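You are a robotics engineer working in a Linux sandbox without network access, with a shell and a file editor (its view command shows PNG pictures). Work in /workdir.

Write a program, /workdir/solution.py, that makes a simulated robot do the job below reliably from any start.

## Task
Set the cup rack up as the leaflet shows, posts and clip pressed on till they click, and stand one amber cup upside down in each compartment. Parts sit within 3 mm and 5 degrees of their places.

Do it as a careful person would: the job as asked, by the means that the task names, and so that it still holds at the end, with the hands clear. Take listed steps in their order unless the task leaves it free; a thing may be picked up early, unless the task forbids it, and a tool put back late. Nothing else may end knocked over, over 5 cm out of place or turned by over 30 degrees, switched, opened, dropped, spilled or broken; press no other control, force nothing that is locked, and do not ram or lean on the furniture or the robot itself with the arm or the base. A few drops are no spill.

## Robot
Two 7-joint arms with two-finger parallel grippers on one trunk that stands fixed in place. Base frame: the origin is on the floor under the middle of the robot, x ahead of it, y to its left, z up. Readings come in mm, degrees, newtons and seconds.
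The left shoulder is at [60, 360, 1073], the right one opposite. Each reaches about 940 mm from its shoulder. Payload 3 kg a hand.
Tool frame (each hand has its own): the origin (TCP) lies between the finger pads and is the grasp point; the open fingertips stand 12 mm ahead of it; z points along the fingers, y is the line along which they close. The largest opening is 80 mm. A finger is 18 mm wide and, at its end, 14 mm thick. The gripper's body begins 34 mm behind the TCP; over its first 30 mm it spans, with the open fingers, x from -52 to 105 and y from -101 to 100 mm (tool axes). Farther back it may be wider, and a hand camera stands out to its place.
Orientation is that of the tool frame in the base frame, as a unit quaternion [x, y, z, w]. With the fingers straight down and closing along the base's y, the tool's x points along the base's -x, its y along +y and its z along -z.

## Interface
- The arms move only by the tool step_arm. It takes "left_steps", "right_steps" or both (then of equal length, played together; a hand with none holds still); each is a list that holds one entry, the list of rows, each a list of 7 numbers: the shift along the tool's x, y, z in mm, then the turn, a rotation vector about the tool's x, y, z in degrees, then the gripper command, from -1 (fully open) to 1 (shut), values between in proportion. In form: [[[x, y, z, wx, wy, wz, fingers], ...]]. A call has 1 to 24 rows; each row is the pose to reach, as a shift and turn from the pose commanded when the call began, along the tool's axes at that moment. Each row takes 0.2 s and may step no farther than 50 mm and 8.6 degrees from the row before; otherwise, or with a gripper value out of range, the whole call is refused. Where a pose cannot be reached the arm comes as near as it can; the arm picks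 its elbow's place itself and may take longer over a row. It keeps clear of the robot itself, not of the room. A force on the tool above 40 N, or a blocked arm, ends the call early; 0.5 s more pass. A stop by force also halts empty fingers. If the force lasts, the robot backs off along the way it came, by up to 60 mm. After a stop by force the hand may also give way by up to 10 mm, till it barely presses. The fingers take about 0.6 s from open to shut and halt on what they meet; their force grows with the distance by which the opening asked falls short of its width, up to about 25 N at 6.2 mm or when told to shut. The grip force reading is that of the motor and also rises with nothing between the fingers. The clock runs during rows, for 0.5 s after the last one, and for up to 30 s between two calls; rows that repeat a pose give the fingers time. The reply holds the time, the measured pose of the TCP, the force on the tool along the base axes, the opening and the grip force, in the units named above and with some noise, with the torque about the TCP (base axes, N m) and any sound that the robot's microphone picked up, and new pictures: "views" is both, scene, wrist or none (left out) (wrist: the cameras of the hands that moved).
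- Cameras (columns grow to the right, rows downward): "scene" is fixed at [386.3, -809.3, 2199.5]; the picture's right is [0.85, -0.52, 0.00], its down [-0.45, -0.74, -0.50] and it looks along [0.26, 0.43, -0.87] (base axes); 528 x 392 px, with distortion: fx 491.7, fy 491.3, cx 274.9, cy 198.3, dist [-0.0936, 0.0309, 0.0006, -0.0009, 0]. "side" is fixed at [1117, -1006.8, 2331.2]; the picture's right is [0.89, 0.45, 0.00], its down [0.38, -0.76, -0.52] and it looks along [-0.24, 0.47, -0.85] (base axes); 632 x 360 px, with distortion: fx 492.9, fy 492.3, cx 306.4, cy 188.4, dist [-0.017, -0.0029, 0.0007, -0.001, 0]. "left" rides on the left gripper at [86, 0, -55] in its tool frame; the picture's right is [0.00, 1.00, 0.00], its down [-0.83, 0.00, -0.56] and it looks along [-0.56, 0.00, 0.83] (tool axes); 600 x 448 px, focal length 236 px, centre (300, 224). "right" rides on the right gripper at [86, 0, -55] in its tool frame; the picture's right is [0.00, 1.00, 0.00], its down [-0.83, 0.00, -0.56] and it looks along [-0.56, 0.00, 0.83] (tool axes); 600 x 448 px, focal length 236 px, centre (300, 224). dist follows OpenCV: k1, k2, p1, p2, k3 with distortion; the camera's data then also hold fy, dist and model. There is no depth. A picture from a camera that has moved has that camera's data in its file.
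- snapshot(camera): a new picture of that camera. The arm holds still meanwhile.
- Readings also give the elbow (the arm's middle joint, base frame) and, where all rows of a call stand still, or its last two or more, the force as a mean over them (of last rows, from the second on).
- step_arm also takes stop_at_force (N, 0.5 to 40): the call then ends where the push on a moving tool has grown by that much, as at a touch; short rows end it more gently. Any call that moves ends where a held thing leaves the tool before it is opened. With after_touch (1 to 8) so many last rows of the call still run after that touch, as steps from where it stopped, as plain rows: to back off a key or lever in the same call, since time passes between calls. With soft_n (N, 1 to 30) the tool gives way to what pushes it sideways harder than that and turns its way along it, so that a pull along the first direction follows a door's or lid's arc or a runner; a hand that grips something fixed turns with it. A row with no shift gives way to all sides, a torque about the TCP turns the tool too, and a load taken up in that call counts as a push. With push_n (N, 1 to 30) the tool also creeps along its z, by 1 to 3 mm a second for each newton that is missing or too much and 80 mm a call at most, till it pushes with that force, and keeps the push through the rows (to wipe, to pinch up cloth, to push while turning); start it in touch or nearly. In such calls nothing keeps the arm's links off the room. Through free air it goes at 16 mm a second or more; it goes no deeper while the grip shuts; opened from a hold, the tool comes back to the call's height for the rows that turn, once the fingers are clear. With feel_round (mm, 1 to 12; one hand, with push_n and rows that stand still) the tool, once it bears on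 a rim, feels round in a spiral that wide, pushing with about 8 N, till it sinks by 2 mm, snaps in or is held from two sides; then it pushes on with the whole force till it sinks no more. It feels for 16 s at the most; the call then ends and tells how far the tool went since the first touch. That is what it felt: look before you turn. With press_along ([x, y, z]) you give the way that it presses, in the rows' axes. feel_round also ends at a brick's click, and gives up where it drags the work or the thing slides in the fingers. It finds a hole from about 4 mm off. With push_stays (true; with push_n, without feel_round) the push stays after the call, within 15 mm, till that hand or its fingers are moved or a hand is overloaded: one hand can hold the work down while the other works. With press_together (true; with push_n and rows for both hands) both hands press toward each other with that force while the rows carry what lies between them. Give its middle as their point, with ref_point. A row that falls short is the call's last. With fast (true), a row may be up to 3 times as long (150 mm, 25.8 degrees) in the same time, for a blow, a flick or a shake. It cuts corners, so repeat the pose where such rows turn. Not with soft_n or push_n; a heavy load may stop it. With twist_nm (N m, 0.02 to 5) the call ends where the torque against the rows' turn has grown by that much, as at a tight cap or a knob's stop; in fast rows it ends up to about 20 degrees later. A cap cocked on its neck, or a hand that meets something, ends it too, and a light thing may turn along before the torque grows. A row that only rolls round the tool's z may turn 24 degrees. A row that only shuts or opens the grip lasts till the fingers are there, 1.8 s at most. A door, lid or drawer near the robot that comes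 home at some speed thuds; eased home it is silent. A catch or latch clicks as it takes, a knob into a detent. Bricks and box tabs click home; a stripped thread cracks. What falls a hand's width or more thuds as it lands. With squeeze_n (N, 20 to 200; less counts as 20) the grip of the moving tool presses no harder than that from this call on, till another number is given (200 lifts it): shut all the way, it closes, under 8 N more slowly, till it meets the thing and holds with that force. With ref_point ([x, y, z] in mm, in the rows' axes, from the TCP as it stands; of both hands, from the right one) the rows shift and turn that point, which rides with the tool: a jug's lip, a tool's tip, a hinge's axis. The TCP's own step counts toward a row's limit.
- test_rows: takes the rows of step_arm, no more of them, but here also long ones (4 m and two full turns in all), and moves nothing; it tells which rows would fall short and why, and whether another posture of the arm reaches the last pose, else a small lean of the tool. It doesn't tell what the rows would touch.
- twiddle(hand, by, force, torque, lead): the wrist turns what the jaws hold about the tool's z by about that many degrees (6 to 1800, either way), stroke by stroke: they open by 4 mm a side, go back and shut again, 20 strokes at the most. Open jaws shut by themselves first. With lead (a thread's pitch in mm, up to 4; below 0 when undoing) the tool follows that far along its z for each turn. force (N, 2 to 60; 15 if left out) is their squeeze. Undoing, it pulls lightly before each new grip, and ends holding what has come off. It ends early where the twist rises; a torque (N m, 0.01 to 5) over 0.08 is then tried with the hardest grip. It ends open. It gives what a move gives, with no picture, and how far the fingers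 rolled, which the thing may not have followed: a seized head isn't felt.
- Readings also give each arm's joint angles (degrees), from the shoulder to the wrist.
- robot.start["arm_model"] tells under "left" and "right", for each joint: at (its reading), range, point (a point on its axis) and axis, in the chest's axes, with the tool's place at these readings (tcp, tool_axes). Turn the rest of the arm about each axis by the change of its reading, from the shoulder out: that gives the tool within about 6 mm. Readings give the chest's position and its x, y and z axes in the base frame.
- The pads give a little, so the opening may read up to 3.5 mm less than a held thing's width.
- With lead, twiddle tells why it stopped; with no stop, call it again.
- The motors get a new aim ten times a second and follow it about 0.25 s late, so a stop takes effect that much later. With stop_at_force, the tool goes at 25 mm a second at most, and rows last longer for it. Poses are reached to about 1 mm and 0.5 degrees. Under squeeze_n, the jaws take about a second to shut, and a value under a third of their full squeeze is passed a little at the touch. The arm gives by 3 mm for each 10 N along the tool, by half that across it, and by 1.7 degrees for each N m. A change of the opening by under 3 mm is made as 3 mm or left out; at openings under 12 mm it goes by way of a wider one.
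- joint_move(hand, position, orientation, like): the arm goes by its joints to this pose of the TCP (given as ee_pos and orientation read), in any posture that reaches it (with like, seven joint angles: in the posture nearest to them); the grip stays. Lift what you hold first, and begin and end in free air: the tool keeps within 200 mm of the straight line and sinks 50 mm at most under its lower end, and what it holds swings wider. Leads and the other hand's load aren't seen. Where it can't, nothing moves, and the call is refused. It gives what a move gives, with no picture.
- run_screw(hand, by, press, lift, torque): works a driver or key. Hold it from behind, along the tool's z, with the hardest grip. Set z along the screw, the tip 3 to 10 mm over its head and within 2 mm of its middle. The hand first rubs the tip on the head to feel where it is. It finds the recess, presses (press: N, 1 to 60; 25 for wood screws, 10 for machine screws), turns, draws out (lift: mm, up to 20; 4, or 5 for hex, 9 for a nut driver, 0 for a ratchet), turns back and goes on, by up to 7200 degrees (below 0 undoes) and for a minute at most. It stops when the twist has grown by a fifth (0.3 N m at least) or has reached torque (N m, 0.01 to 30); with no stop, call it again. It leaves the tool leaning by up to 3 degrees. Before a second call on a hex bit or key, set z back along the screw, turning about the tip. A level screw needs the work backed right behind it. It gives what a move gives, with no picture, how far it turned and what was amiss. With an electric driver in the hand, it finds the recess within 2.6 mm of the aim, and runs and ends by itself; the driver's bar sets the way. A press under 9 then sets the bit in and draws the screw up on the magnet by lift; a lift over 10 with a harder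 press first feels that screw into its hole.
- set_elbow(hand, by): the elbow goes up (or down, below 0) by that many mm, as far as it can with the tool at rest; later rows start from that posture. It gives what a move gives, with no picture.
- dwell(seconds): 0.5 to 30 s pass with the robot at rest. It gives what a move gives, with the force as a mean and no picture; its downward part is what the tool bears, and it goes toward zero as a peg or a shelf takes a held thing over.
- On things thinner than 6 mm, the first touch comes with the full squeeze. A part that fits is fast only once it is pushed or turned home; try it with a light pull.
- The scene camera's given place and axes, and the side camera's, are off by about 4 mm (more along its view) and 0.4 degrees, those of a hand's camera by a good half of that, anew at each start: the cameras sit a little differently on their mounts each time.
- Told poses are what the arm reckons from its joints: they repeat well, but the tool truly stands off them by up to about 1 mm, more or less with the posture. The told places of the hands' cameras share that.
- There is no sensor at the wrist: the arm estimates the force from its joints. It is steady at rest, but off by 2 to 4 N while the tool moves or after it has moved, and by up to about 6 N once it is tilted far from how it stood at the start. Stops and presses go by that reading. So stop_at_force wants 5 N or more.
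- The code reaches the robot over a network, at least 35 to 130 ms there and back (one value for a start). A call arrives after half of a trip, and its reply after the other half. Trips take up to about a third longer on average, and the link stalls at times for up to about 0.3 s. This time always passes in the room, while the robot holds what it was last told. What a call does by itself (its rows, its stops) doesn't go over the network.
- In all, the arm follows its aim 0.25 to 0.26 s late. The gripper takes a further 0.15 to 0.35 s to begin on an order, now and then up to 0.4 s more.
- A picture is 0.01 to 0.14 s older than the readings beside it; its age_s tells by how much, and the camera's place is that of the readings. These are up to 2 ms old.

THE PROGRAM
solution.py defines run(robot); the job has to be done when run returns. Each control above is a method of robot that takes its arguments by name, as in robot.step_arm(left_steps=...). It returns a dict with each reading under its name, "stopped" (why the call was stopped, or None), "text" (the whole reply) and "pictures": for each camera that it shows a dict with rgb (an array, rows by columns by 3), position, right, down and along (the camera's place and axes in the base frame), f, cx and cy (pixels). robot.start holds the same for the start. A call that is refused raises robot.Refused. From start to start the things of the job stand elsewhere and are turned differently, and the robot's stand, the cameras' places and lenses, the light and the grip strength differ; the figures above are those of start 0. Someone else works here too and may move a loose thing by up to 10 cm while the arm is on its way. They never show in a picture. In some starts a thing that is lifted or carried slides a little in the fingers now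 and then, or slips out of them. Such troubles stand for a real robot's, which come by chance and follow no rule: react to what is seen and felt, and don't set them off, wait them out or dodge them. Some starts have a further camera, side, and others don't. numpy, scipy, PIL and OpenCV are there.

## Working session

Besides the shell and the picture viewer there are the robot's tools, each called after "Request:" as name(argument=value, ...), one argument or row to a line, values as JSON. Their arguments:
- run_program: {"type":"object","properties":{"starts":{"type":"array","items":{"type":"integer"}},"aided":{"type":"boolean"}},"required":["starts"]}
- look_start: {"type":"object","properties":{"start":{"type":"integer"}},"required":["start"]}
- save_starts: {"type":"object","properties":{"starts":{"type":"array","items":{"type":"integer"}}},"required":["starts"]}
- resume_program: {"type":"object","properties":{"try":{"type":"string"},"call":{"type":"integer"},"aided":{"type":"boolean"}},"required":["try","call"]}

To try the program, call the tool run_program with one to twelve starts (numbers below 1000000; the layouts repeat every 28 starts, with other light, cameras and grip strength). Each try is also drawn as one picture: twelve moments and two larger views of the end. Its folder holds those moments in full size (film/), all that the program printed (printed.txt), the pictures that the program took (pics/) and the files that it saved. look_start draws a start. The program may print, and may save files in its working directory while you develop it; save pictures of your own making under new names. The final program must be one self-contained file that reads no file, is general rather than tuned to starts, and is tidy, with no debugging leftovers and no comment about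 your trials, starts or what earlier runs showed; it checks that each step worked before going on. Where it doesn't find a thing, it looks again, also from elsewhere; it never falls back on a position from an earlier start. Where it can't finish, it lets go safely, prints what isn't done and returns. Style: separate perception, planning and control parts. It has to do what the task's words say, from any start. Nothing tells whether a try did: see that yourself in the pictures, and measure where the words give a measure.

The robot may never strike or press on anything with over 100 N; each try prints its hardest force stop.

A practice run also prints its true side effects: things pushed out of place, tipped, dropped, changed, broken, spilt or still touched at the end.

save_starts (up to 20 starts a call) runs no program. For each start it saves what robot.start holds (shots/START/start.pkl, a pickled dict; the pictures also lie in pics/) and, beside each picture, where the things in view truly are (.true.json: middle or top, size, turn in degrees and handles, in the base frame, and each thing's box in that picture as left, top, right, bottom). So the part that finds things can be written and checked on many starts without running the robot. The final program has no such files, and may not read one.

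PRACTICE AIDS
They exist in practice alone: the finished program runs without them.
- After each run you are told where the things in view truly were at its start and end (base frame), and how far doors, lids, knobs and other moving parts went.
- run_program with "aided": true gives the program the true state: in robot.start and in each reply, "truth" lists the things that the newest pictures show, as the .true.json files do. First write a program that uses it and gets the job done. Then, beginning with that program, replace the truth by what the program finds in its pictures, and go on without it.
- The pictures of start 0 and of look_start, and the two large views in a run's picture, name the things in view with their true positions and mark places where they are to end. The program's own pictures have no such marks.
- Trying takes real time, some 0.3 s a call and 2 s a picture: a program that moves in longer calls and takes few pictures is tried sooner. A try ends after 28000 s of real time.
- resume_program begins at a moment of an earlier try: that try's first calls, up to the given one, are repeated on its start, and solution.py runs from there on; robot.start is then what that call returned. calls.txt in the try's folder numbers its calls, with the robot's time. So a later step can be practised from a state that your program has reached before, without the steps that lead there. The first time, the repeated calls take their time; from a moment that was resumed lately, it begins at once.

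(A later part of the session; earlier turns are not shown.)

```bash
cd /workdir/dev; wc -l src/*; cat src/60_planning.py
```

```text
   174 src/10_geometry.py
   162 src/20_shapes.py
   153 src/25_world.py
   246 src/30_vision.py
   115 src/40_finding.py
   151 src/42_strays.py
   147 src/45_tracking.py
   317 src/60_planning.py
   166 src/65_handover.py
   112 src/70_arms.py
   377 src/80_skills.py
   121 src/90_job.py
  2241 total
# ======================================================================================
# Planning: reach, free room and routes
# ======================================================================================

SHOULDERS = {"left": np.array([60.0, 360.0, 1073.0]), "right": np.array([60.0, -360.0, 1073.0])}
OTHER = {"left": "right", "right": "left"}
OUTWARD = {"left": 1, "right": -1}
ARM_LENGTH, WRIST_TO_TCP, WRIST_OFFSET = 719.0, 207.0, 88.0
MIDDLE_ROLL, MOST_ROLL, MOST_LEAN = {"left": -45, "right": 45}, 153, 58
CAMERA_PLACE, CAMERA_LEAN = np.array([86.0, 0.0, -55.0]), 34.0
WIDE_OPEN = 80.0
HAND_SPHERES = np.array([(0, y, -10, 30) for y in (-40, 0, 40)] + [(0, y, -72, 45) for y in (-70, -25, 25, 70)]
                        + [(90, 0, -65, 35)] + [(0, 0, z, 58) for z in (-125, -175, -225)], float)


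def pointing(yaw, lean=0.0):
    """The tool looking along `yaw` with its fingers down, leant forward about their closing line."""
    return turn(z=yaw) @ turn(y=180 - lean)


def lean_of(tool):
    return 180 - tilt_of(tool)


def looking_at(target, yaw, elevation, distance):
    """The tool pose whose camera looks down at the target by `elevation`, along `yaw`."""
    tool = pointing(yaw, 90 - elevation - CAMERA_LEAN)
    eye = apply(pose(target) @ turn(z=yaw) @ turn(y=elevation), (-distance, 0, 0))
    return pose(eye) @ tool @ pose(-CAMERA_PLACE)


def parked(side):
    return shift(640, 430 * OUTWARD[side], 1000) @ pointing(0)


def bearing(side, point):
    away = point - SHOULDERS[side]
    return np.degrees(np.arctan2(away[1], away[0]))


def shoulder_from_wrist(side, tool):
    return apply(inverse(tool), SHOULDERS[side]) + WRIST_TO_TCP * UP


def roll_of(side, tool):
    """How far the last joint has turned the hand's camera away from the shoulder."""
    x, y, _ = shoulder_from_wrist(side, tool)
    return (np.degrees(np.arctan2(y, x)) - MIDDLE_ROLL[side] + 180) % 360 - 180 + MIDDLE_ROLL[side]


def spare_roll(side, tool):
    """How far the last joint is from its ends; the more the hand leans, the more that depends on the elbow."""
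    return MOST_ROLL - 0.7 * lean_of(tool) - abs(roll_of(side, tool) - MIDDLE_ROLL[side])


def spare_reach(side, tool):
    """By how much the arm is short of being stretched at a tool pose; negative where it cannot get there."""
    if lean_of(tool) > MOST_LEAN or spare_roll(side, tool) < 0:
        return -np.inf
    x, y, z = shoulder_from_wrist(side, tool)
    return ARM_LENGTH - np.hypot(np.hypot(x, y) - WRIST_OFFSET, z)


def arm_spheres(side, tool):
    """Spheres (x, y, z, radius) that cover the hand, the wrist and the forearm."""
    shoulder = SHOULDERS[side]
    wrist = apply(tool, (*WRIST_OFFSET * unit(shoulder_from_wrist(side, tool)[:2]), -WRIST_TO_TCP))
    bend = np.sqrt(max(ARM_LENGTH ** 2 - np.sum((wrist - shoulder) ** 2), 0))
    forearm = np.linspace(wrist, (wrist + shoulder + bend * UP) / 2, 6)
    return np.vstack([np.c_[apply(tool, HAND_SPHERES[:, :3]), HAND_SPHERES[:, 3]], np.c_[forearm, np.full(6, 85)]])


def arms_clear(side, tools, other_tool, margin=42.0):
    """Whether an arm keeps clear of the other one at all these tool poses."""
    own, other = np.vstack([arm_spheres(side, tool) for tool in tools]), arm_spheres(OTHER[side], other_tool)
    return bool(np.min(cdist(own[:, :3], other[:, :3]) - own[:, 3:] - other[:, 3]) > margin)


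@lru_cache(maxsize=64)
def hand_corners(gap):
    """The points of a hand that can be its lowest."""
    ys = (-gap / 2 - 14, -gap / 2, gap / 2, gap / 2 + 14)
    return np.vstack([lattice((-6, 6), ys, [12]), lattice((-9, 9), ys, [9]),
                      lattice((-15, 15), np.linspace(-101, 101, 9), [-36]),
                      lattice((-53, 72, 112), (-20, 20), (-44, -84)), circle(70, -250, 8)[:, :3]])


def backed_off(tool, distance):
    """The tool drawn back as steeply as it can go without a finger brushing what lies between them."""
    closing = tool[:3, 1]
    return pose(distance * unit(UP - closing[2] * closing)) @ tool


def free_room(tool, gap, obstacles, level):
    """The room, up to 10 mm, that the obstacle points and the table leave a hand that comes from above."""
    lowest = apply(tool, hand_corners(gap))[:, 2].min()
    near = obstacles[(obstacles[:, 2] > lowest - 10) & (np.abs(obstacles[:, :2] - tool[:2, 3]).max(axis=1) < 150)]
    room = min(lowest - level, 10.0)
    for distance in (0, 12, 30):
        if len(near) and room > 0:
            room = min(room, clearance(hand_solids(gap), apply(inverse(backed_off(tool, distance)), near)))
    return room


def stations(start, route, spacing=25.0):
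    """Closely spaced poses along a route."""
    tools = []
    for first, second in zip([start, *route], route):
        distance, angle = apart(first, second)
        count = 1 + int(max(distance, 2 * angle) / spacing)
        tools += [between(first, second, (k + 1) / count) for k in range(count)]
    return tools


def plan_route(side, start, goal, moving, obstacles, level):
    """Waypoints up, across and down to the goal that keep the moving points (tool frame) above all obstacles."""
    way = [start, goal]
    rolls = [roll_of(side, tool) for tool in way]
    if abs(rolls[1] - rolls[0]) > 120:
        middle = between(start, goal, 0.5)[:3, 3]
        way.insert(1, pose(middle) @ pointing(bearing(side, middle) + np.mean(rolls)))
    height, tree = -np.inf, cKDTree(obstacles[:, :2])
    for tool in [start, *stations(start, way[1:])]:
        points = apply(tool, moving)
        tops = [obstacles[below, 2].max(initial=level + MAT_HEIGHT)
                for below in tree.query_ball_point(points[:, :2], 28)]
        height = max(height, tool[2, 3] + np.max(tops - points[:, 2]) + 15)
    raised = [shift(z=max(0, height - tool[2, 3])) @ tool for tool in way]
    route = [*raised, goal]
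    return [tool for before, tool in zip([start, *route], route) if max(apart(before, tool)) > 1e-3] or [goal]


# ======================================================================================
# Planning: grasps, pushes and viewpoints
# ======================================================================================

@dataclass
class Grasp:
    """A tool pose in a thing's frame, the thing's width there, and what speaks against it.

    The fingers come `slack` wider than the thing, and turned by `skew`, by which they turn it as they shut.
    """
    tool: np.ndarray
    width: float
    cost: float = 0.0
    slack: float = 15.0
    skew: tuple = (0, 0, 0)

    @property
    def opening(self):
        return min(self.width + self.slack, WIDE_OPEN)


@dataclass
class Transfer:
    """How a hand takes a thing and brings it to a goal, with the tool's poses there."""
    side: str
    thing: Thing
    grasp: Grasp
    take: np.ndarray
    leave: np.ndarray
    cost: float


@lru_cache
def grasps(shape):
    """The grasps from above on a standing thing, the best first."""
    if shape is RACK:
        found = [Grasp(shift(RACK_WALL / 2 - RACK_HALF[0], offset, RACK_HEIGHT - 4 + up) @ pointing(yaw, lean),
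                       RACK_WALL, 0.1 * abs(offset) + 0.3 * abs(lean) + up)
                 for offset, yaw, lean, up in product((0, 70, -70), (90, -90), (0, 15, -15, -30), (0, 9))]
    elif shape in DIVIDERS:
        found = [Grasp(shift(0, offset, shape.height - 4) @ pointing(-90, lean), shape.width,
                       0.15 * abs(offset) + 0.3 * abs(lean))
                 for offset, lean in product((0, 20, -20, 40, -40), range(-30, 19, 6))]
    elif shape is CLIP:
        found = [Grasp(shift(z=shape.height - 3) @ pointing(-90, lean), shape.width, 0.3 * abs(lean))
                 for lean in range(-30, 21, 10)]
    else:
        z, leans = (POST_SHOULDER - 8, range(0, 41, 8)) if shape is POST else (CUP_HEIGHT - 13, range(-30, 26, 5))
        found = [Grasp(shift(z=z) @ pointing(0, lean) @ shift(z=-3), shape.width, 0.3 * abs(lean)) for lean in leans]
    return sorted(found, key=lambda grasp: grasp.cost)


@lru_cache
def spins(shape):
    """The turns about its own z that leave a shape as it is."""
    step = 15 if shape.rounds else 360 if shape in (RACK, TRAY) else 180
    return [turn(z=angle) for angle in range(0, 360, step)]


def strain_of(side, tool, roll=0.0, margin=1.0):
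    """How awkward a tool pose is for an arm that would like a certain roll; infinite if it cannot get there."""
    spare = spare_reach(side, tool)
    if spare < 8 * margin:
        return np.inf
    return 0.4 * max(0, 30 - spare) + 0.01 * abs(roll_of(side, tool) - roll) + 0.1 * max(0, 18 - spare_roll(side, tool))


def easiest(side, tools, roll, gap, obstacles, level, margin=1.0):
    """The least strain among tool poses, and the pose that has it; infinite if the hand gets to none."""
    best = (np.inf, None)
    for strain, k in sorted((strain_of(side, tool, roll, margin), k) for k, tool in enumerate(tools)):
        if strain < best[0]:
            room = free_room(tools[k], gap, obstacles, level)
            if room > 1.5 * margin and strain + max(0, 7 - room) < best[0]:
                best = (strain + max(0, 7 - room), tools[k])
    return best


def plan_transfer(world, things, goal, choice):
    """The easiest way to bring one of some like things to the goal with one of a choice of grasps, or None."""
    best = None
    for thing in things:
        ends = [(place, obstacle_points(world.others(thing, *world.load(thing))
                                        + placed_at(place, world.members(thing)))) for place in (goal, thing.pose)]
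        for grasp, side in product(choice, sorted(SHOULDERS.keys() - world.busy_sides())):
            cost, tools = grasp.cost, []
            for place, obstacles in ends:
                if cost < (best.cost - 0.5 if best else np.inf):
                    options = [place @ spin @ grasp.tool for spin in spins(thing.shape)]
                    roll = roll_of(side, tools[0]) if tools else 0.0
                    strain, tool = easiest(side, options, roll, grasp.opening, obstacles, world.level)
                    cost, tools = cost + strain, [tool, *tools]
            if cost < (best.cost - 0.5 if best else np.inf):
                best = Transfer(side, thing, grasp, *tools, cost)
    return best


def plan_delivery(world, side, part, own, goal, margin=0.3):
    """The tool pose that brings a part, held at the pose `own` in the tool frame, to the goal; or None."""
    tools = [goal @ spin @ inverse(own) for spin in spins(part.shape)]
    return easiest(side, tools, 0.0, part.shape.width + 10, obstacle_points(world.others(part)), world.level, margin)[1]


def plan_press(world, part):
    """The side and the tool pose that set the shut fingertips on top of a part, or None."""
    obstacles, top = obstacle_points(world.others(part)), part.pose @ shift(z=part.shape.height)
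    for lean, side in product((0, 8, 16, 24), SHOULDERS):
        tools = [top @ pointing(yaw, lean) @ shift(z=-12) for yaw in range(0, 360, 30)]
        tool = easiest(side, tools, 0.0, 0.0, obstacles, world.level)[1]
        if tool is not None:
            return side, tool
    return None


def plan_drag(world, carrier, goal):
    """How to slide the rack by its front wall, or the tray by a divider or else a post that stands in it."""
    def handles(shapes):
        return [Grasp(part.own @ spin @ grasp.tool, grasp.width,
                      grasp.cost + 0.05 * part.own[0, 3] + abs(part.own[1, 3]))
                for part in world.load(carrier) if part.shape in shapes
                for grasp in grasps(part.shape) for spin in spins(part.shape)]

    choices = [grasps(RACK)] if carrier.shape is RACK else [handles(DIVIDERS), handles([POST])]
    return next(filter(None, (plan_transfer(world, [carrier], goal, choice) for choice in choices)), None)


def plan_push(world, carrier, target):
    """The side and the tool poses (before, at and after the touch) to push a carrier with two fingers, or None."""
    way = apply(inverse(carrier.pose), target)
    axis = int(abs(way[1]) > abs(way[0]))
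    half, lean, height = (RACK_HALF, 30, 48) if carrier.shape is RACK else (TRAY_HALF, 0, 2.5)
    touch = upright(*carrier.pose[:2, 3], world.level, yaw_of(carrier.pose) + 90 * axis + 180 * (way[axis] < 0))
    touch = touch @ shift(-half[axis] - 8, 0, height)
    tools = [touch @ shift(x) @ pointing(0, lean) @ shift(z=-12) for x in (-10, 0, abs(way[axis]))]
    room = free_room(tools[0], WIDE_OPEN, obstacle_points(world.others()), world.level)
    spares = {side: min(spare_reach(side, tool) for tool in tools) for side in SHOULDERS}
    side = max(spares, key=spares.get)
    return (side, *tools) if spares[side] > 8 and room > 1.5 else None


def viewpoints(side, target, level, swings, elevations, distances):
    """Tool poses within reach and well above the table from which a hand's camera sees the target."""
    for swing, elevation, distance in product(swings, elevations, distances):
        tool = looking_at(target, bearing(side, target) + swing, elevation, distance)
        if (25 < spare_reach(side, tool) < 400 and apply(tool, hand_corners(WIDE_OPEN))[:, 2].min() > level + 135
                and arms_clear(side, [tool], parked(OTHER[side]))):
            yield tool


def plan_overviews(side, target, level, swings):
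    """For each swing to the side, the steepest view of the target that the hand can get."""
    firsts = [next(viewpoints(side, target, level, [swing], range(65, 24, -5), (320, 380)), None) for swing in swings]
    return [tool for tool in firsts if tool is not None]


def plan_close_views(side, target, level, swings):
    """A steep and a flat view of the target, from as near as the hand gets."""
    firsts = [next(viewpoints(side, target, level, (1.4 * swing, swing), range(top, 24, -5), range(220, 401, 45)), None)
              for swing, top in zip(swings, (65, 45))]
    return [tool for tool in firsts if tool is not None]


def plan_watch(world, side, present, holder, gap, shape, place):
    """Where one hand watches best a part that the other holds, across that hand's own line of sight."""
    points = apply(place, shape.skin[::3])
    middle = points.mean(axis=0)
    across = unit(np.cross(UP, middle - apply(holder, CAMERA_PLACE)))

    def worth(tool):
        eye = apply(tool, CAMERA_PLACE)
        hidden = hidden_by(hand_solids(gap), *(apply(inverse(holder), p) for p in (eye, points)), 2.0)
        return (1 - hidden.mean()) * (0.3 + abs(unit(middle - eye) @ across)) / np.linalg.norm(middle - eye)

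    def effort(tool):
        return 0.85 if tool is present else 1 + apart(present, tool)[0] / 2000

    options = [*viewpoints(side, middle - 30 * UP, world.level, range(-60, 61, 15), (27, 35, 43), (300, 360, 420, 480))]
    if unit(apply(turn(y=CAMERA_LEAN), apply(inverse(present), middle) - CAMERA_PLACE))[2] > 0.93:
        options.append(present)
    for tool in sorted(options, key=lambda tool: -worth(tool) / effort(tool)):
        if arms_clear(side, stations(present, [tool], 50), holder) and arms_clear(side, [tool], holder, 50):
            return tool
    return present
```

```bash
cd /workdir/dev; cat src/65_handover.py; cat mc.py; cat t10.py
```

```text
# ======================================================================================
# Planning: picking up a part that has fallen over, and righting it between the hands
# ======================================================================================

MEETING_POINTS = [(x, y, TABLE_HEIGHT + z) for z in (150, 200) for y in (120, 0, -120) for x in (740, 690)]
WIDE_MARGIN, FAIR_MARGIN, LEAST_MARGIN = 8.5, 6.5, 4.0
# The slack and the skew with which the fingers may come, the plainest first.
APPROACHES = [(15, (0, 0, 0)), (7, (0, 0, 0)), (9, (8, 0, 0)), (9, (-8, 0, 0)), (13, (0, 0, 14)), (13, (0, 0, -14)),
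              (21, (0, 0, 28)), (21, (0, 0, -28)), (32, (0, 0, 45)), (32, (0, 0, -45))]


@dataclass
class Handover:
    """The tool poses at which the other hand takes a part over, and its grasp."""
    give: np.ndarray
    take: np.ndarray
    grasp: Grasp


@lru_cache
def all_grasps(shape):
    """The grasps on a part from all sides, but for its spins."""
    middle, found = shape.height / 2, []
    if shape.rounds:
        for z in (20, 33, 46) if shape is POST else (16, 38, 60, 78):
            width = shape.width if shape is POST else 2 * np.interp(z, shape.rounds[0][1::2], shape.rounds[0][::2])
            found += [(shift(z=z) @ pointing(0, lean), width, 0.05 * abs(z - middle)) for lean in range(0, 360, 15)]
    else:
        offsets = (0,) if shape is CLIP else np.linspace(-1, 1, 9) * (shape.skin[:, 1].max() - 14)
        for y, lean in product(offsets, range(-45, 46, 15)):
            cost = 0.04 * abs(y) + 0.1 * abs(lean)
            found += [(shift(0, y, shape.height - 9) @ pointing(-90, lean), shape.width, cost),
                      (shift(0, y, 9) @ pointing(-90, 180 + lean), shape.width, cost)]
            found += [(shift(0, y, middle) @ turn(y=90) @ pointing(yaw, lean), shape.height, cost) for yaw in (90, -90)]
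    if shape is POST:
        found += [(shift(z=middle) @ turn(x=side) @ shift(x), shape.height, 4)
                  for side in (90, -90) for x in (0, 4, -4)]
    if shape is CLIP:
        found += [(shift(z=z) @ pointing(0, lean), 2 * CLIP_HALF, 0) for z in (4, 15, 26) for lean in range(0, 360, 15)]
    depths = (0, 6, 12) if shape in DIVIDERS else (0, 4, 8)
    return [Grasp(tool @ shift(z=-short), width, cost + 0.4 * short) for tool, width, cost in found for short in depths]


@lru_cache(maxsize=64)
def hand_points(gap):
    """Points that fill a hand."""
    grid = lattice(np.arange(-54, 113, 9), np.arange(-99, 100, 9), np.arange(11, -140, -9))
    inside = [(grid @ planes[:, :3].T + planes[:, 3]).max(axis=1) <= 0 for planes in hand_solids(gap)]
    return grid[np.any(inside, axis=0)]


def plan_meeting(world, part, giver, held, grasp):
    """Where two hands, leaning toward each other, can both be at their grasps on a part; or None."""
    tools = {giver: held.tool, OTHER[giver]: grasp.tool}
    left, right = tools["left"][:3, 2], tools["right"][:3, 2]
    y, z = unit(right - left), -unit(right + left)
    frame = pose((held.tool + grasp.tool)[:3, 3] / 2, np.c_[np.cross(y, z), y, z])
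    obstacles = obstacle_points(world.others(part))
    for yaw, point in product((0, 25, -25), MEETING_POINTS):
        place = upright(*point, yaw) @ inverse(frame)
        if (sum(strain_of(side, place @ tool) for side, tool in tools.items()) < 4.5
                and all(spare_reach(side, place @ tool @ shift(z=-150)) > 8 for side, tool in tools.items())
                and apply(place, part.shape.skin)[:, 2].min() > world.level + 30
                and clearance(part.shape.solids, apply(inverse(place), obstacles)) > 20
                and all(free_room(shift(z=-15) @ place @ tool, WIDE_OPEN, obstacles, world.level) > 9
                        for tool in tools.values())):
            return Handover(place @ held.tool, place @ grasp.tool, grasp)
    return None


def handovers(world, part, giver, held, choice, margin):
    """The ways to pass a held part to one of a choice of grasps, with a margin between the hands; the best first."""
    options = [Grasp(spin @ grasp.tool, grasp.width, grasp.cost + 15 * slant) for grasp in choice
               for spin in spins(part.shape) if (slant := abs(held.tool[:, 2] @ spin @ grasp.tool[:, 2])) < 0.55]
    options.sort(key=lambda grasp: grasp.cost)
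    giver_points = apply(held.tool, hand_points(held.opening))
    for grasp in options[::1 + len(options) // 400]:
        solids, back = hand_solids(grasp.opening), inverse(grasp.tool)
        if (clearance(solids, apply(back, part.shape.skin)) > 3
                and clearance(solids, apply(back, giver_points)) > margin
                and (handover := plan_meeting(world, part, giver, held, grasp))):
            yield handover


def can_deliver(world, side, part, grasp, goals):
    return any(plan_delivery(world, side, part, inverse(grasp.tool), goal, 2.0) is not None for goal in goals)


def useful_grasps(world, part, goals):
    """For each hand, the grasps with which it can bring the part to one of the goals."""
    return {side: [grasp for grasp in grasps(part.shape) if can_deliver(world, side, part, grasp, goals)]
            for side in SHOULDERS}


def plan_handover(world, part, giver, held, useful, margin, twice):
    """A handover that gives the other hand a useful grasp, or else the first of two that lead to one; or None."""
    taker = OTHER[giver]
    direct = next(handovers(world, part, giver, held, useful[taker], margin), None)
    if direct or not twice:
        return direct
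    for first in islice(handovers(world, part, giver, held, all_grasps(part.shape), margin), 30):
        if plan_handover(world, part, taker, first.grasp, useful, FAIR_MARGIN, twice=False):
            return first
    return None


def overreach(thing):
    """How much deeper than planned the fingers feel their way, to get well round a thing that lies."""
    return 4.0 if tilt_of(thing.pose) > 45 else 0.0


def pickups(world, part, slack, skew):
    """The ways in which a hand can take a part as it lies, the easiest first."""
    obstacles, askew, floor, found = obstacle_points(world.others()), turn(*skew), world.floor_of(part), []
    for grasp in (replace(grasp, slack=slack, skew=skew) for grasp in all_grasps(part.shape)):
        tools = [tool for spin in spins(part.shape) if lean_of(tool := part.pose @ spin @ grasp.tool @ askew) < 50]
        for side in SHOULDERS:
            costs = [grasp.cost + 0.25 * lean_of(tool) + strain_of(side, tool) for tool in tools]
            for cost, tool in sorted(zip(costs, tools), key=lambda pair: pair[0]):
                if cost < np.inf and (room := free_room(tool, grasp.opening, obstacles, floor)) > 0.8:
                    sunk = backed_off(tool, -min(overreach(part), room + 1))
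                    held = replace(grasp, tool=inverse(part.pose) @ sunk @ inverse(askew))
                    found.append(Transfer(side, part, held, tool, tool, cost + 0.3 * max(0, 5 - room)))
                    break
    return sorted(found, key=lambda option: option.cost)


def plan_rescue(world, part, goals):
    """How to pick up a part that lies in any way, if possible so that it can get to one of the goals; or None."""
    useful, makeshifts = useful_grasps(world, part, goals), []
    for approach in APPROACHES:
        options = pickups(world, part, *approach)
        for margin, twice in ((WIDE_MARGIN, False), (FAIR_MARGIN, False), (FAIR_MARGIN, True)):
            for option in options[:10] if twice else options:
                if (can_deliver(world, option.side, part, option.grasp, goals)
                        or plan_handover(world, part, option.side, option.grasp, useful, margin, twice)):
                    return option
        makeshifts += options
        if len(makeshifts) > 150:
            break
    return next(iter(makeshifts), None)


def plan_fetch(world, seats):
    """Which part to take next for like seats, and how. Parts that lie about or are in the way come first."""
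    shape, goals = seats[0].shape, [world.goal(seat) for seat in seats]
    loose = sorted(world.loose(shape), key=lambda part: apart(part.pose, goals[0])[0])
    astray = [part for part in loose if part.carrier is world.rack or tilt_of(part.pose) > 6]
    for part in astray:
        if transfer := plan_transfer(world, [part], goals[0], grasps(shape)) or plan_rescue(world, part, goals):
            return transfer
    standing = [part for part in loose if part not in astray]
    transfers = (plan_transfer(world, standing, goal, grasps(shape)) for goal in goals)
    return next(filter(None, chain(transfers, (plan_rescue(world, part, goals) for part in standing))), None)


def plan_laying_down(world, side, part):
    """The tool pose, turned as it is, that lays a held part on a free spot of the table near the robot."""
    tool, skin = part.carrier.pose, apply(part.pose, part.shape.skin)
    taken = cKDTree(obstacle_points(world.others(part))[:, :2])
    spots = lattice(*[np.arange(low + 100, high - 100, 30) for low, high in WORK_AREA], [world.level])
    moves = [pose(spot - [*part.middle[:2], skin[:, 2].min()]) for spot in spots]
    merits = [min(taken.query(apply(move, skin)[:, :2])[0].min(), 55) - strain_of(side, move @ tool) for move in moves]
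    return moves[np.argmax(merits - 0.05 * np.hypot(*spots[:, :2].T))] @ tool


"""Recovery logic on a kinematic mock: python3 mc.py KIND FIRST LAST   (kinds: post clip long short cup)"""
from mock import *
import mock,io,contextlib
from scipy.optimize import linprog
class Done(Exception): pass
def field_points(W,mat):
    P=[obstacle_points(W.others()),apply(W.tray.pose,lattice(np.arange(-132,133,8),np.arange(-138,139,8),[8])),apply(W.rack.pose,lattice(np.arange(-110,111,8),np.arange(-130,131,8),[6])),mat,lattice(np.arange(560,1000,8),np.arange(-650,450,8),[W.level])]
    return np.vstack(P)
def rest(sh,x,y,yaw,P):
    L=apply(inverse(upright(x,y,0,yaw)),P);a=sh.height/2
    b={POST:8.8,CUP:25.5}.get(sh) or sh.skin[:,1].max()
    L=L[(abs(L[:,0])<a)&(abs(L[:,1])<b)];h=L[:,2]+(np.sqrt(b*b-L[:,1]**2) if sh.rounds else sh.width/2)
    r=linprog([1,0,0],A_ub=-np.c_[np.ones(len(L)),L[:,:2]],b_ub=-h,bounds=[(None,None),(-3,3),(0,0) if sh.rounds else(-3,3)])
    z,p,q=r.x
    if max(abs(p)/.8,abs(q)/.45)>1: return None
    if sh.rounds:
        c=L[np.abs(z+p*L[:,0]-h)<.3]
        if c[:,1].min()>.3*b or c[:,1].max()<-.3*b: return None
    ex=unit(np.array([1,0,p]));ez=unit(np.array([-p,-q,1]))
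    return upright(x,y,z,yaw)@pose(rotation=np.c_[ex,np.cross(ez,ex),ez])@turn(y=93 if sh is CUP else 90)@shift(z=-a)
MATP=lattice(np.arange(645,906,6),np.arange(-552,-287,6),[750.5])
def make(kind,seed):
    r=np.random.default_rng(seed+1000*len(kind));U=r.uniform
    n={'long':r.integers(0,2),'short':r.integers(2,4),'post':r.integers(4,8),'clip':8,'cup':r.integers(9,18)}[kind]
    W=World(level=740.5);W.rack=Thing(RACK,upright(*RACK_WORKPLACE,W.level));home=upright(U(765,812),U(168,225),W.level,U(-14,9))
    W.tray=Thing(TRAY,home@shift((720-home[0,3])/home[0,0]) if n<4 else home)
    cups=[Thing(CUP,shift(775+80*i,-420+84*j,750.5)) for j in(1,0,-1) for i in(0,1,-1)]
    W.parts=[Thing(s,o,W.tray) for s,o in TRAY_STANDS]+cups
    for p,s in zip(W.parts[:n],SEATS): p.put(W.goal(s),W.rack,s);p.clicked=True
    p=W.parts.pop(n);sh=p.shape;P=field_points(W,MATP)
    while True:
        c=p.middle[:2]+U(0,.6)*(W.goal(SEATS[n])[:2,3]-p.middle[:2])+r.normal(0,{'post':70,'cup':55}.get(kind,30),2)
        yaw=yaw_of(W.tray.pose)+r.normal(0,18)+180*r.integers(2) if sh in DIVIDERS else U(0,360)
        if not 600<c[0]<930: continue
        if sh in PUSH_FITS and W.carrier_under([*c,0]) is W.rack: continue
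        pl=rest(sh,*c,yaw,P)
        if pl is not None and (sh not in PUSH_FITS or sh.middle_at(pl)[2]<770) and (sh is not CUP or sh.middle_at(pl)[2]<790): return W,sh,pl,n,home
def trial(kind,seed,verbose=False):
    W,sh,pl,n,home=make(kind,seed);R=Mock(0);R.clash=False;r=np.random.default_rng(seed);ev=[];J=Job(R);J.world=J.worker.world=W
    for h in SHOULDERS: R.T[h]=J.worker.arms[h].pose=parked(h)
    J.homes={W.rack:upright(790,-122,W.level),W.tray:home};W.add(sh,pl);S={'p':W.parts[-1]};m0=S['p'].middle
    Arm.look=lambda s:None
    for f in 'track_carrier find_carrier track_together track_part track_passed track_held'.split(): setattr(lib,f,lambda *a,**k:True)
    def review(w,closely):
        if S['p'] not in W.parts:
            p=S['p'];q=S.pop('laid',None)
            if q is not None and 30<tilt_of(q)<150:
                q2=rest(sh,*sh.middle_at(q)[:2],np.degrees(np.arctan2(q[1,2],q[0,2])),field_points(W,MATP));q=q if q2 is None else q2;ev.append(str(sh.middle_at(q).round()))
            W.add(sh,p.pose if q is None else q);S['p']=W.parts[-1]
    def take(w,t):
        R.width=t.grasp.width-1;arm=mock._take(w,t)
        if t.thing is S['p']:
            ev.append(f'{t.side[0].upper()}{lean_of(t.take):.0f}/{t.grasp.width:.0f}')
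            tips=apply(arm.pose,hand_corners(t.grasp.opening));over=np.all(np.abs(tips[:,:2]-MATP[:,:2].mean(0))<131,axis=1)
            if tips[over,2].min(initial=999)<750.5-7: arm.open(t.grasp.opening);raise Trouble('MAT')
            up=max(0,W.floor_of(t.thing)-1-tips[:,2].min());R.T[arm.side]=arm.pose=shift(z=up)@arm.pose@nudge(r.normal(0,(.8,0,.5,0,1,0)))
        elif t.thing.shape in(RACK,TRAY): ev.append('drag'+t.thing.shape.name)
        return arm
    def release(w,arm):
        if S['p'].carrier is arm and S['p'] not in W.parts: S['laid']=shift(z=max(0,W.level-apply(S['p'].pose,sh.skin)[:,2].min()))@S['p'].pose;ev.append('down')
        return _o['release'](w,arm)
    def fill(w,seat,tool):
        if S['p'].carrier is w.holder: w.go(w.holder,shift(z=seat.depth+10)@tool);raise Done
        return _o['fill'](w,seat,tool)
    def hand_over(w,h):
        ev.append('>');part=W.load(w.holder)[0];R.width=h.grasp.width-1;w.holder.held_width=1;_o['hand_over'](w,h);part.own=nudge(r.normal(0,(.6,0,.6,0,.7,0)))@part.own
    def push(w,c,t): ev.append('push'+c.shape.name);return _o['push'](w,c,t)
    for f in(review,take,release,fill,hand_over,push): setattr(Worker,f.__name__,f)
    t=time.time();out=io.StringIO();ok=False
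    try:
        with contextlib.redirect_stdout(out): J.work()
    except Done: ok=True
    tr=Counter(l.split(': ',1)[1][:28] for l in out.getvalue().split('\n') if ': ' in l and not l.startswith('Not'))
    return ok,f'{kind}{seed} n{n} {m0.round()} yaw{np.degrees(np.arctan2(pl[1,2],pl[0,2])):.0f} t{tilt_of(pl):.0f} {" ".join(ev[:12])} {dict(tr) or ""} {time.time()-t:.0f}s'+' CLASH'*R.clash,ev
_o={k:getattr(Worker,k) for k in('release','fill','hand_over','push')}
if __name__=='__main__':
    seeds=range(int(sys.argv[2]),int(sys.argv[3])) if sys.argv[2]!='=' else list(map(int,sys.argv[3:]))
    for kind in sys.argv[1].split(','):
        n=d=0;t=time.time()
        for s in seeds:
            ok,line,ev=trial(kind,s);n+=ok;d+='down' in ev
            if not ok or sys.argv[2]=='=': print('ok  ' if ok else 'FAIL',line,flush=True)
        print('==',kind,n,'of',len(seeds),'put down',d,round(time.time()-t),'s',flush=True)
from lib import *
D='../runs/021_start24/pics/';fs=sorted(glob.glob(D+'*.png'));N={int(f.split('/')[-1][:3]):f for f in fs if '000_' not in f};print([f"{n}{N[n][-5]=='t' and N[n].split('_')[-1][0]}" for n in N][:62])
cal={}
def V(n):
    v=oldview(N[n]);v.n=n
    if v.side in cal: v.correct(*cal[v.side])
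    return v
ks=list(N)
for pair in(ks[0:2],ks[4:6]):
    vs=[V(n) for n in pair];m,g=shift_of_mount(vs),white_gains(vs[0],740)
    for v in vs:v.correct(m,g)
    r,f=find_level_thing(vs,alone(RACK),740);e,r=calibrate_mount(vs,upright(*r[:3,3],yaw_of(r)));cal[vs[0].side]=(e@m,g)
W=World(level=740.3);W.rack=Thing(RACK,find_level_thing([V(172),V(174)],alone(RACK),W.level)[0])
W.tray=Thing(TRAY,find_level_thing([V(176),V(178)],alone(TRAY)+TRAY_STANDS[4:],W.level,W.others())[0])
W.parts=[Thing(s.shape,s.place,W.rack,s) for s in SEATS[:3]]+[Thing(s,o,W.tray) for s,o in TRAY_STANDS[4:]]
print(as_step(W.rack.pose),as_step(W.tray.pose));sh=SHORT_DIVIDER
for h in StraySearch([V(n) for n in(172,174,176,178)],sh,W.level,W.others()).hints()[:1]:
    vs=[V(n) for n in(163,165,176,178,203,205)];pl=StraySearch(vs,sh,W.level,W.others()).find(h);print(sh.middle_at(pl),pl[:3,:3].T)
    W.add(sh,pl);pickle.dump((W.rack.pose,W.tray.pose,pl),open('/tmp/c24.pkl','wb'))
    for a in APPROACHES: print(len(pickups(W,W.parts[-1],*a)),end=' ')
```

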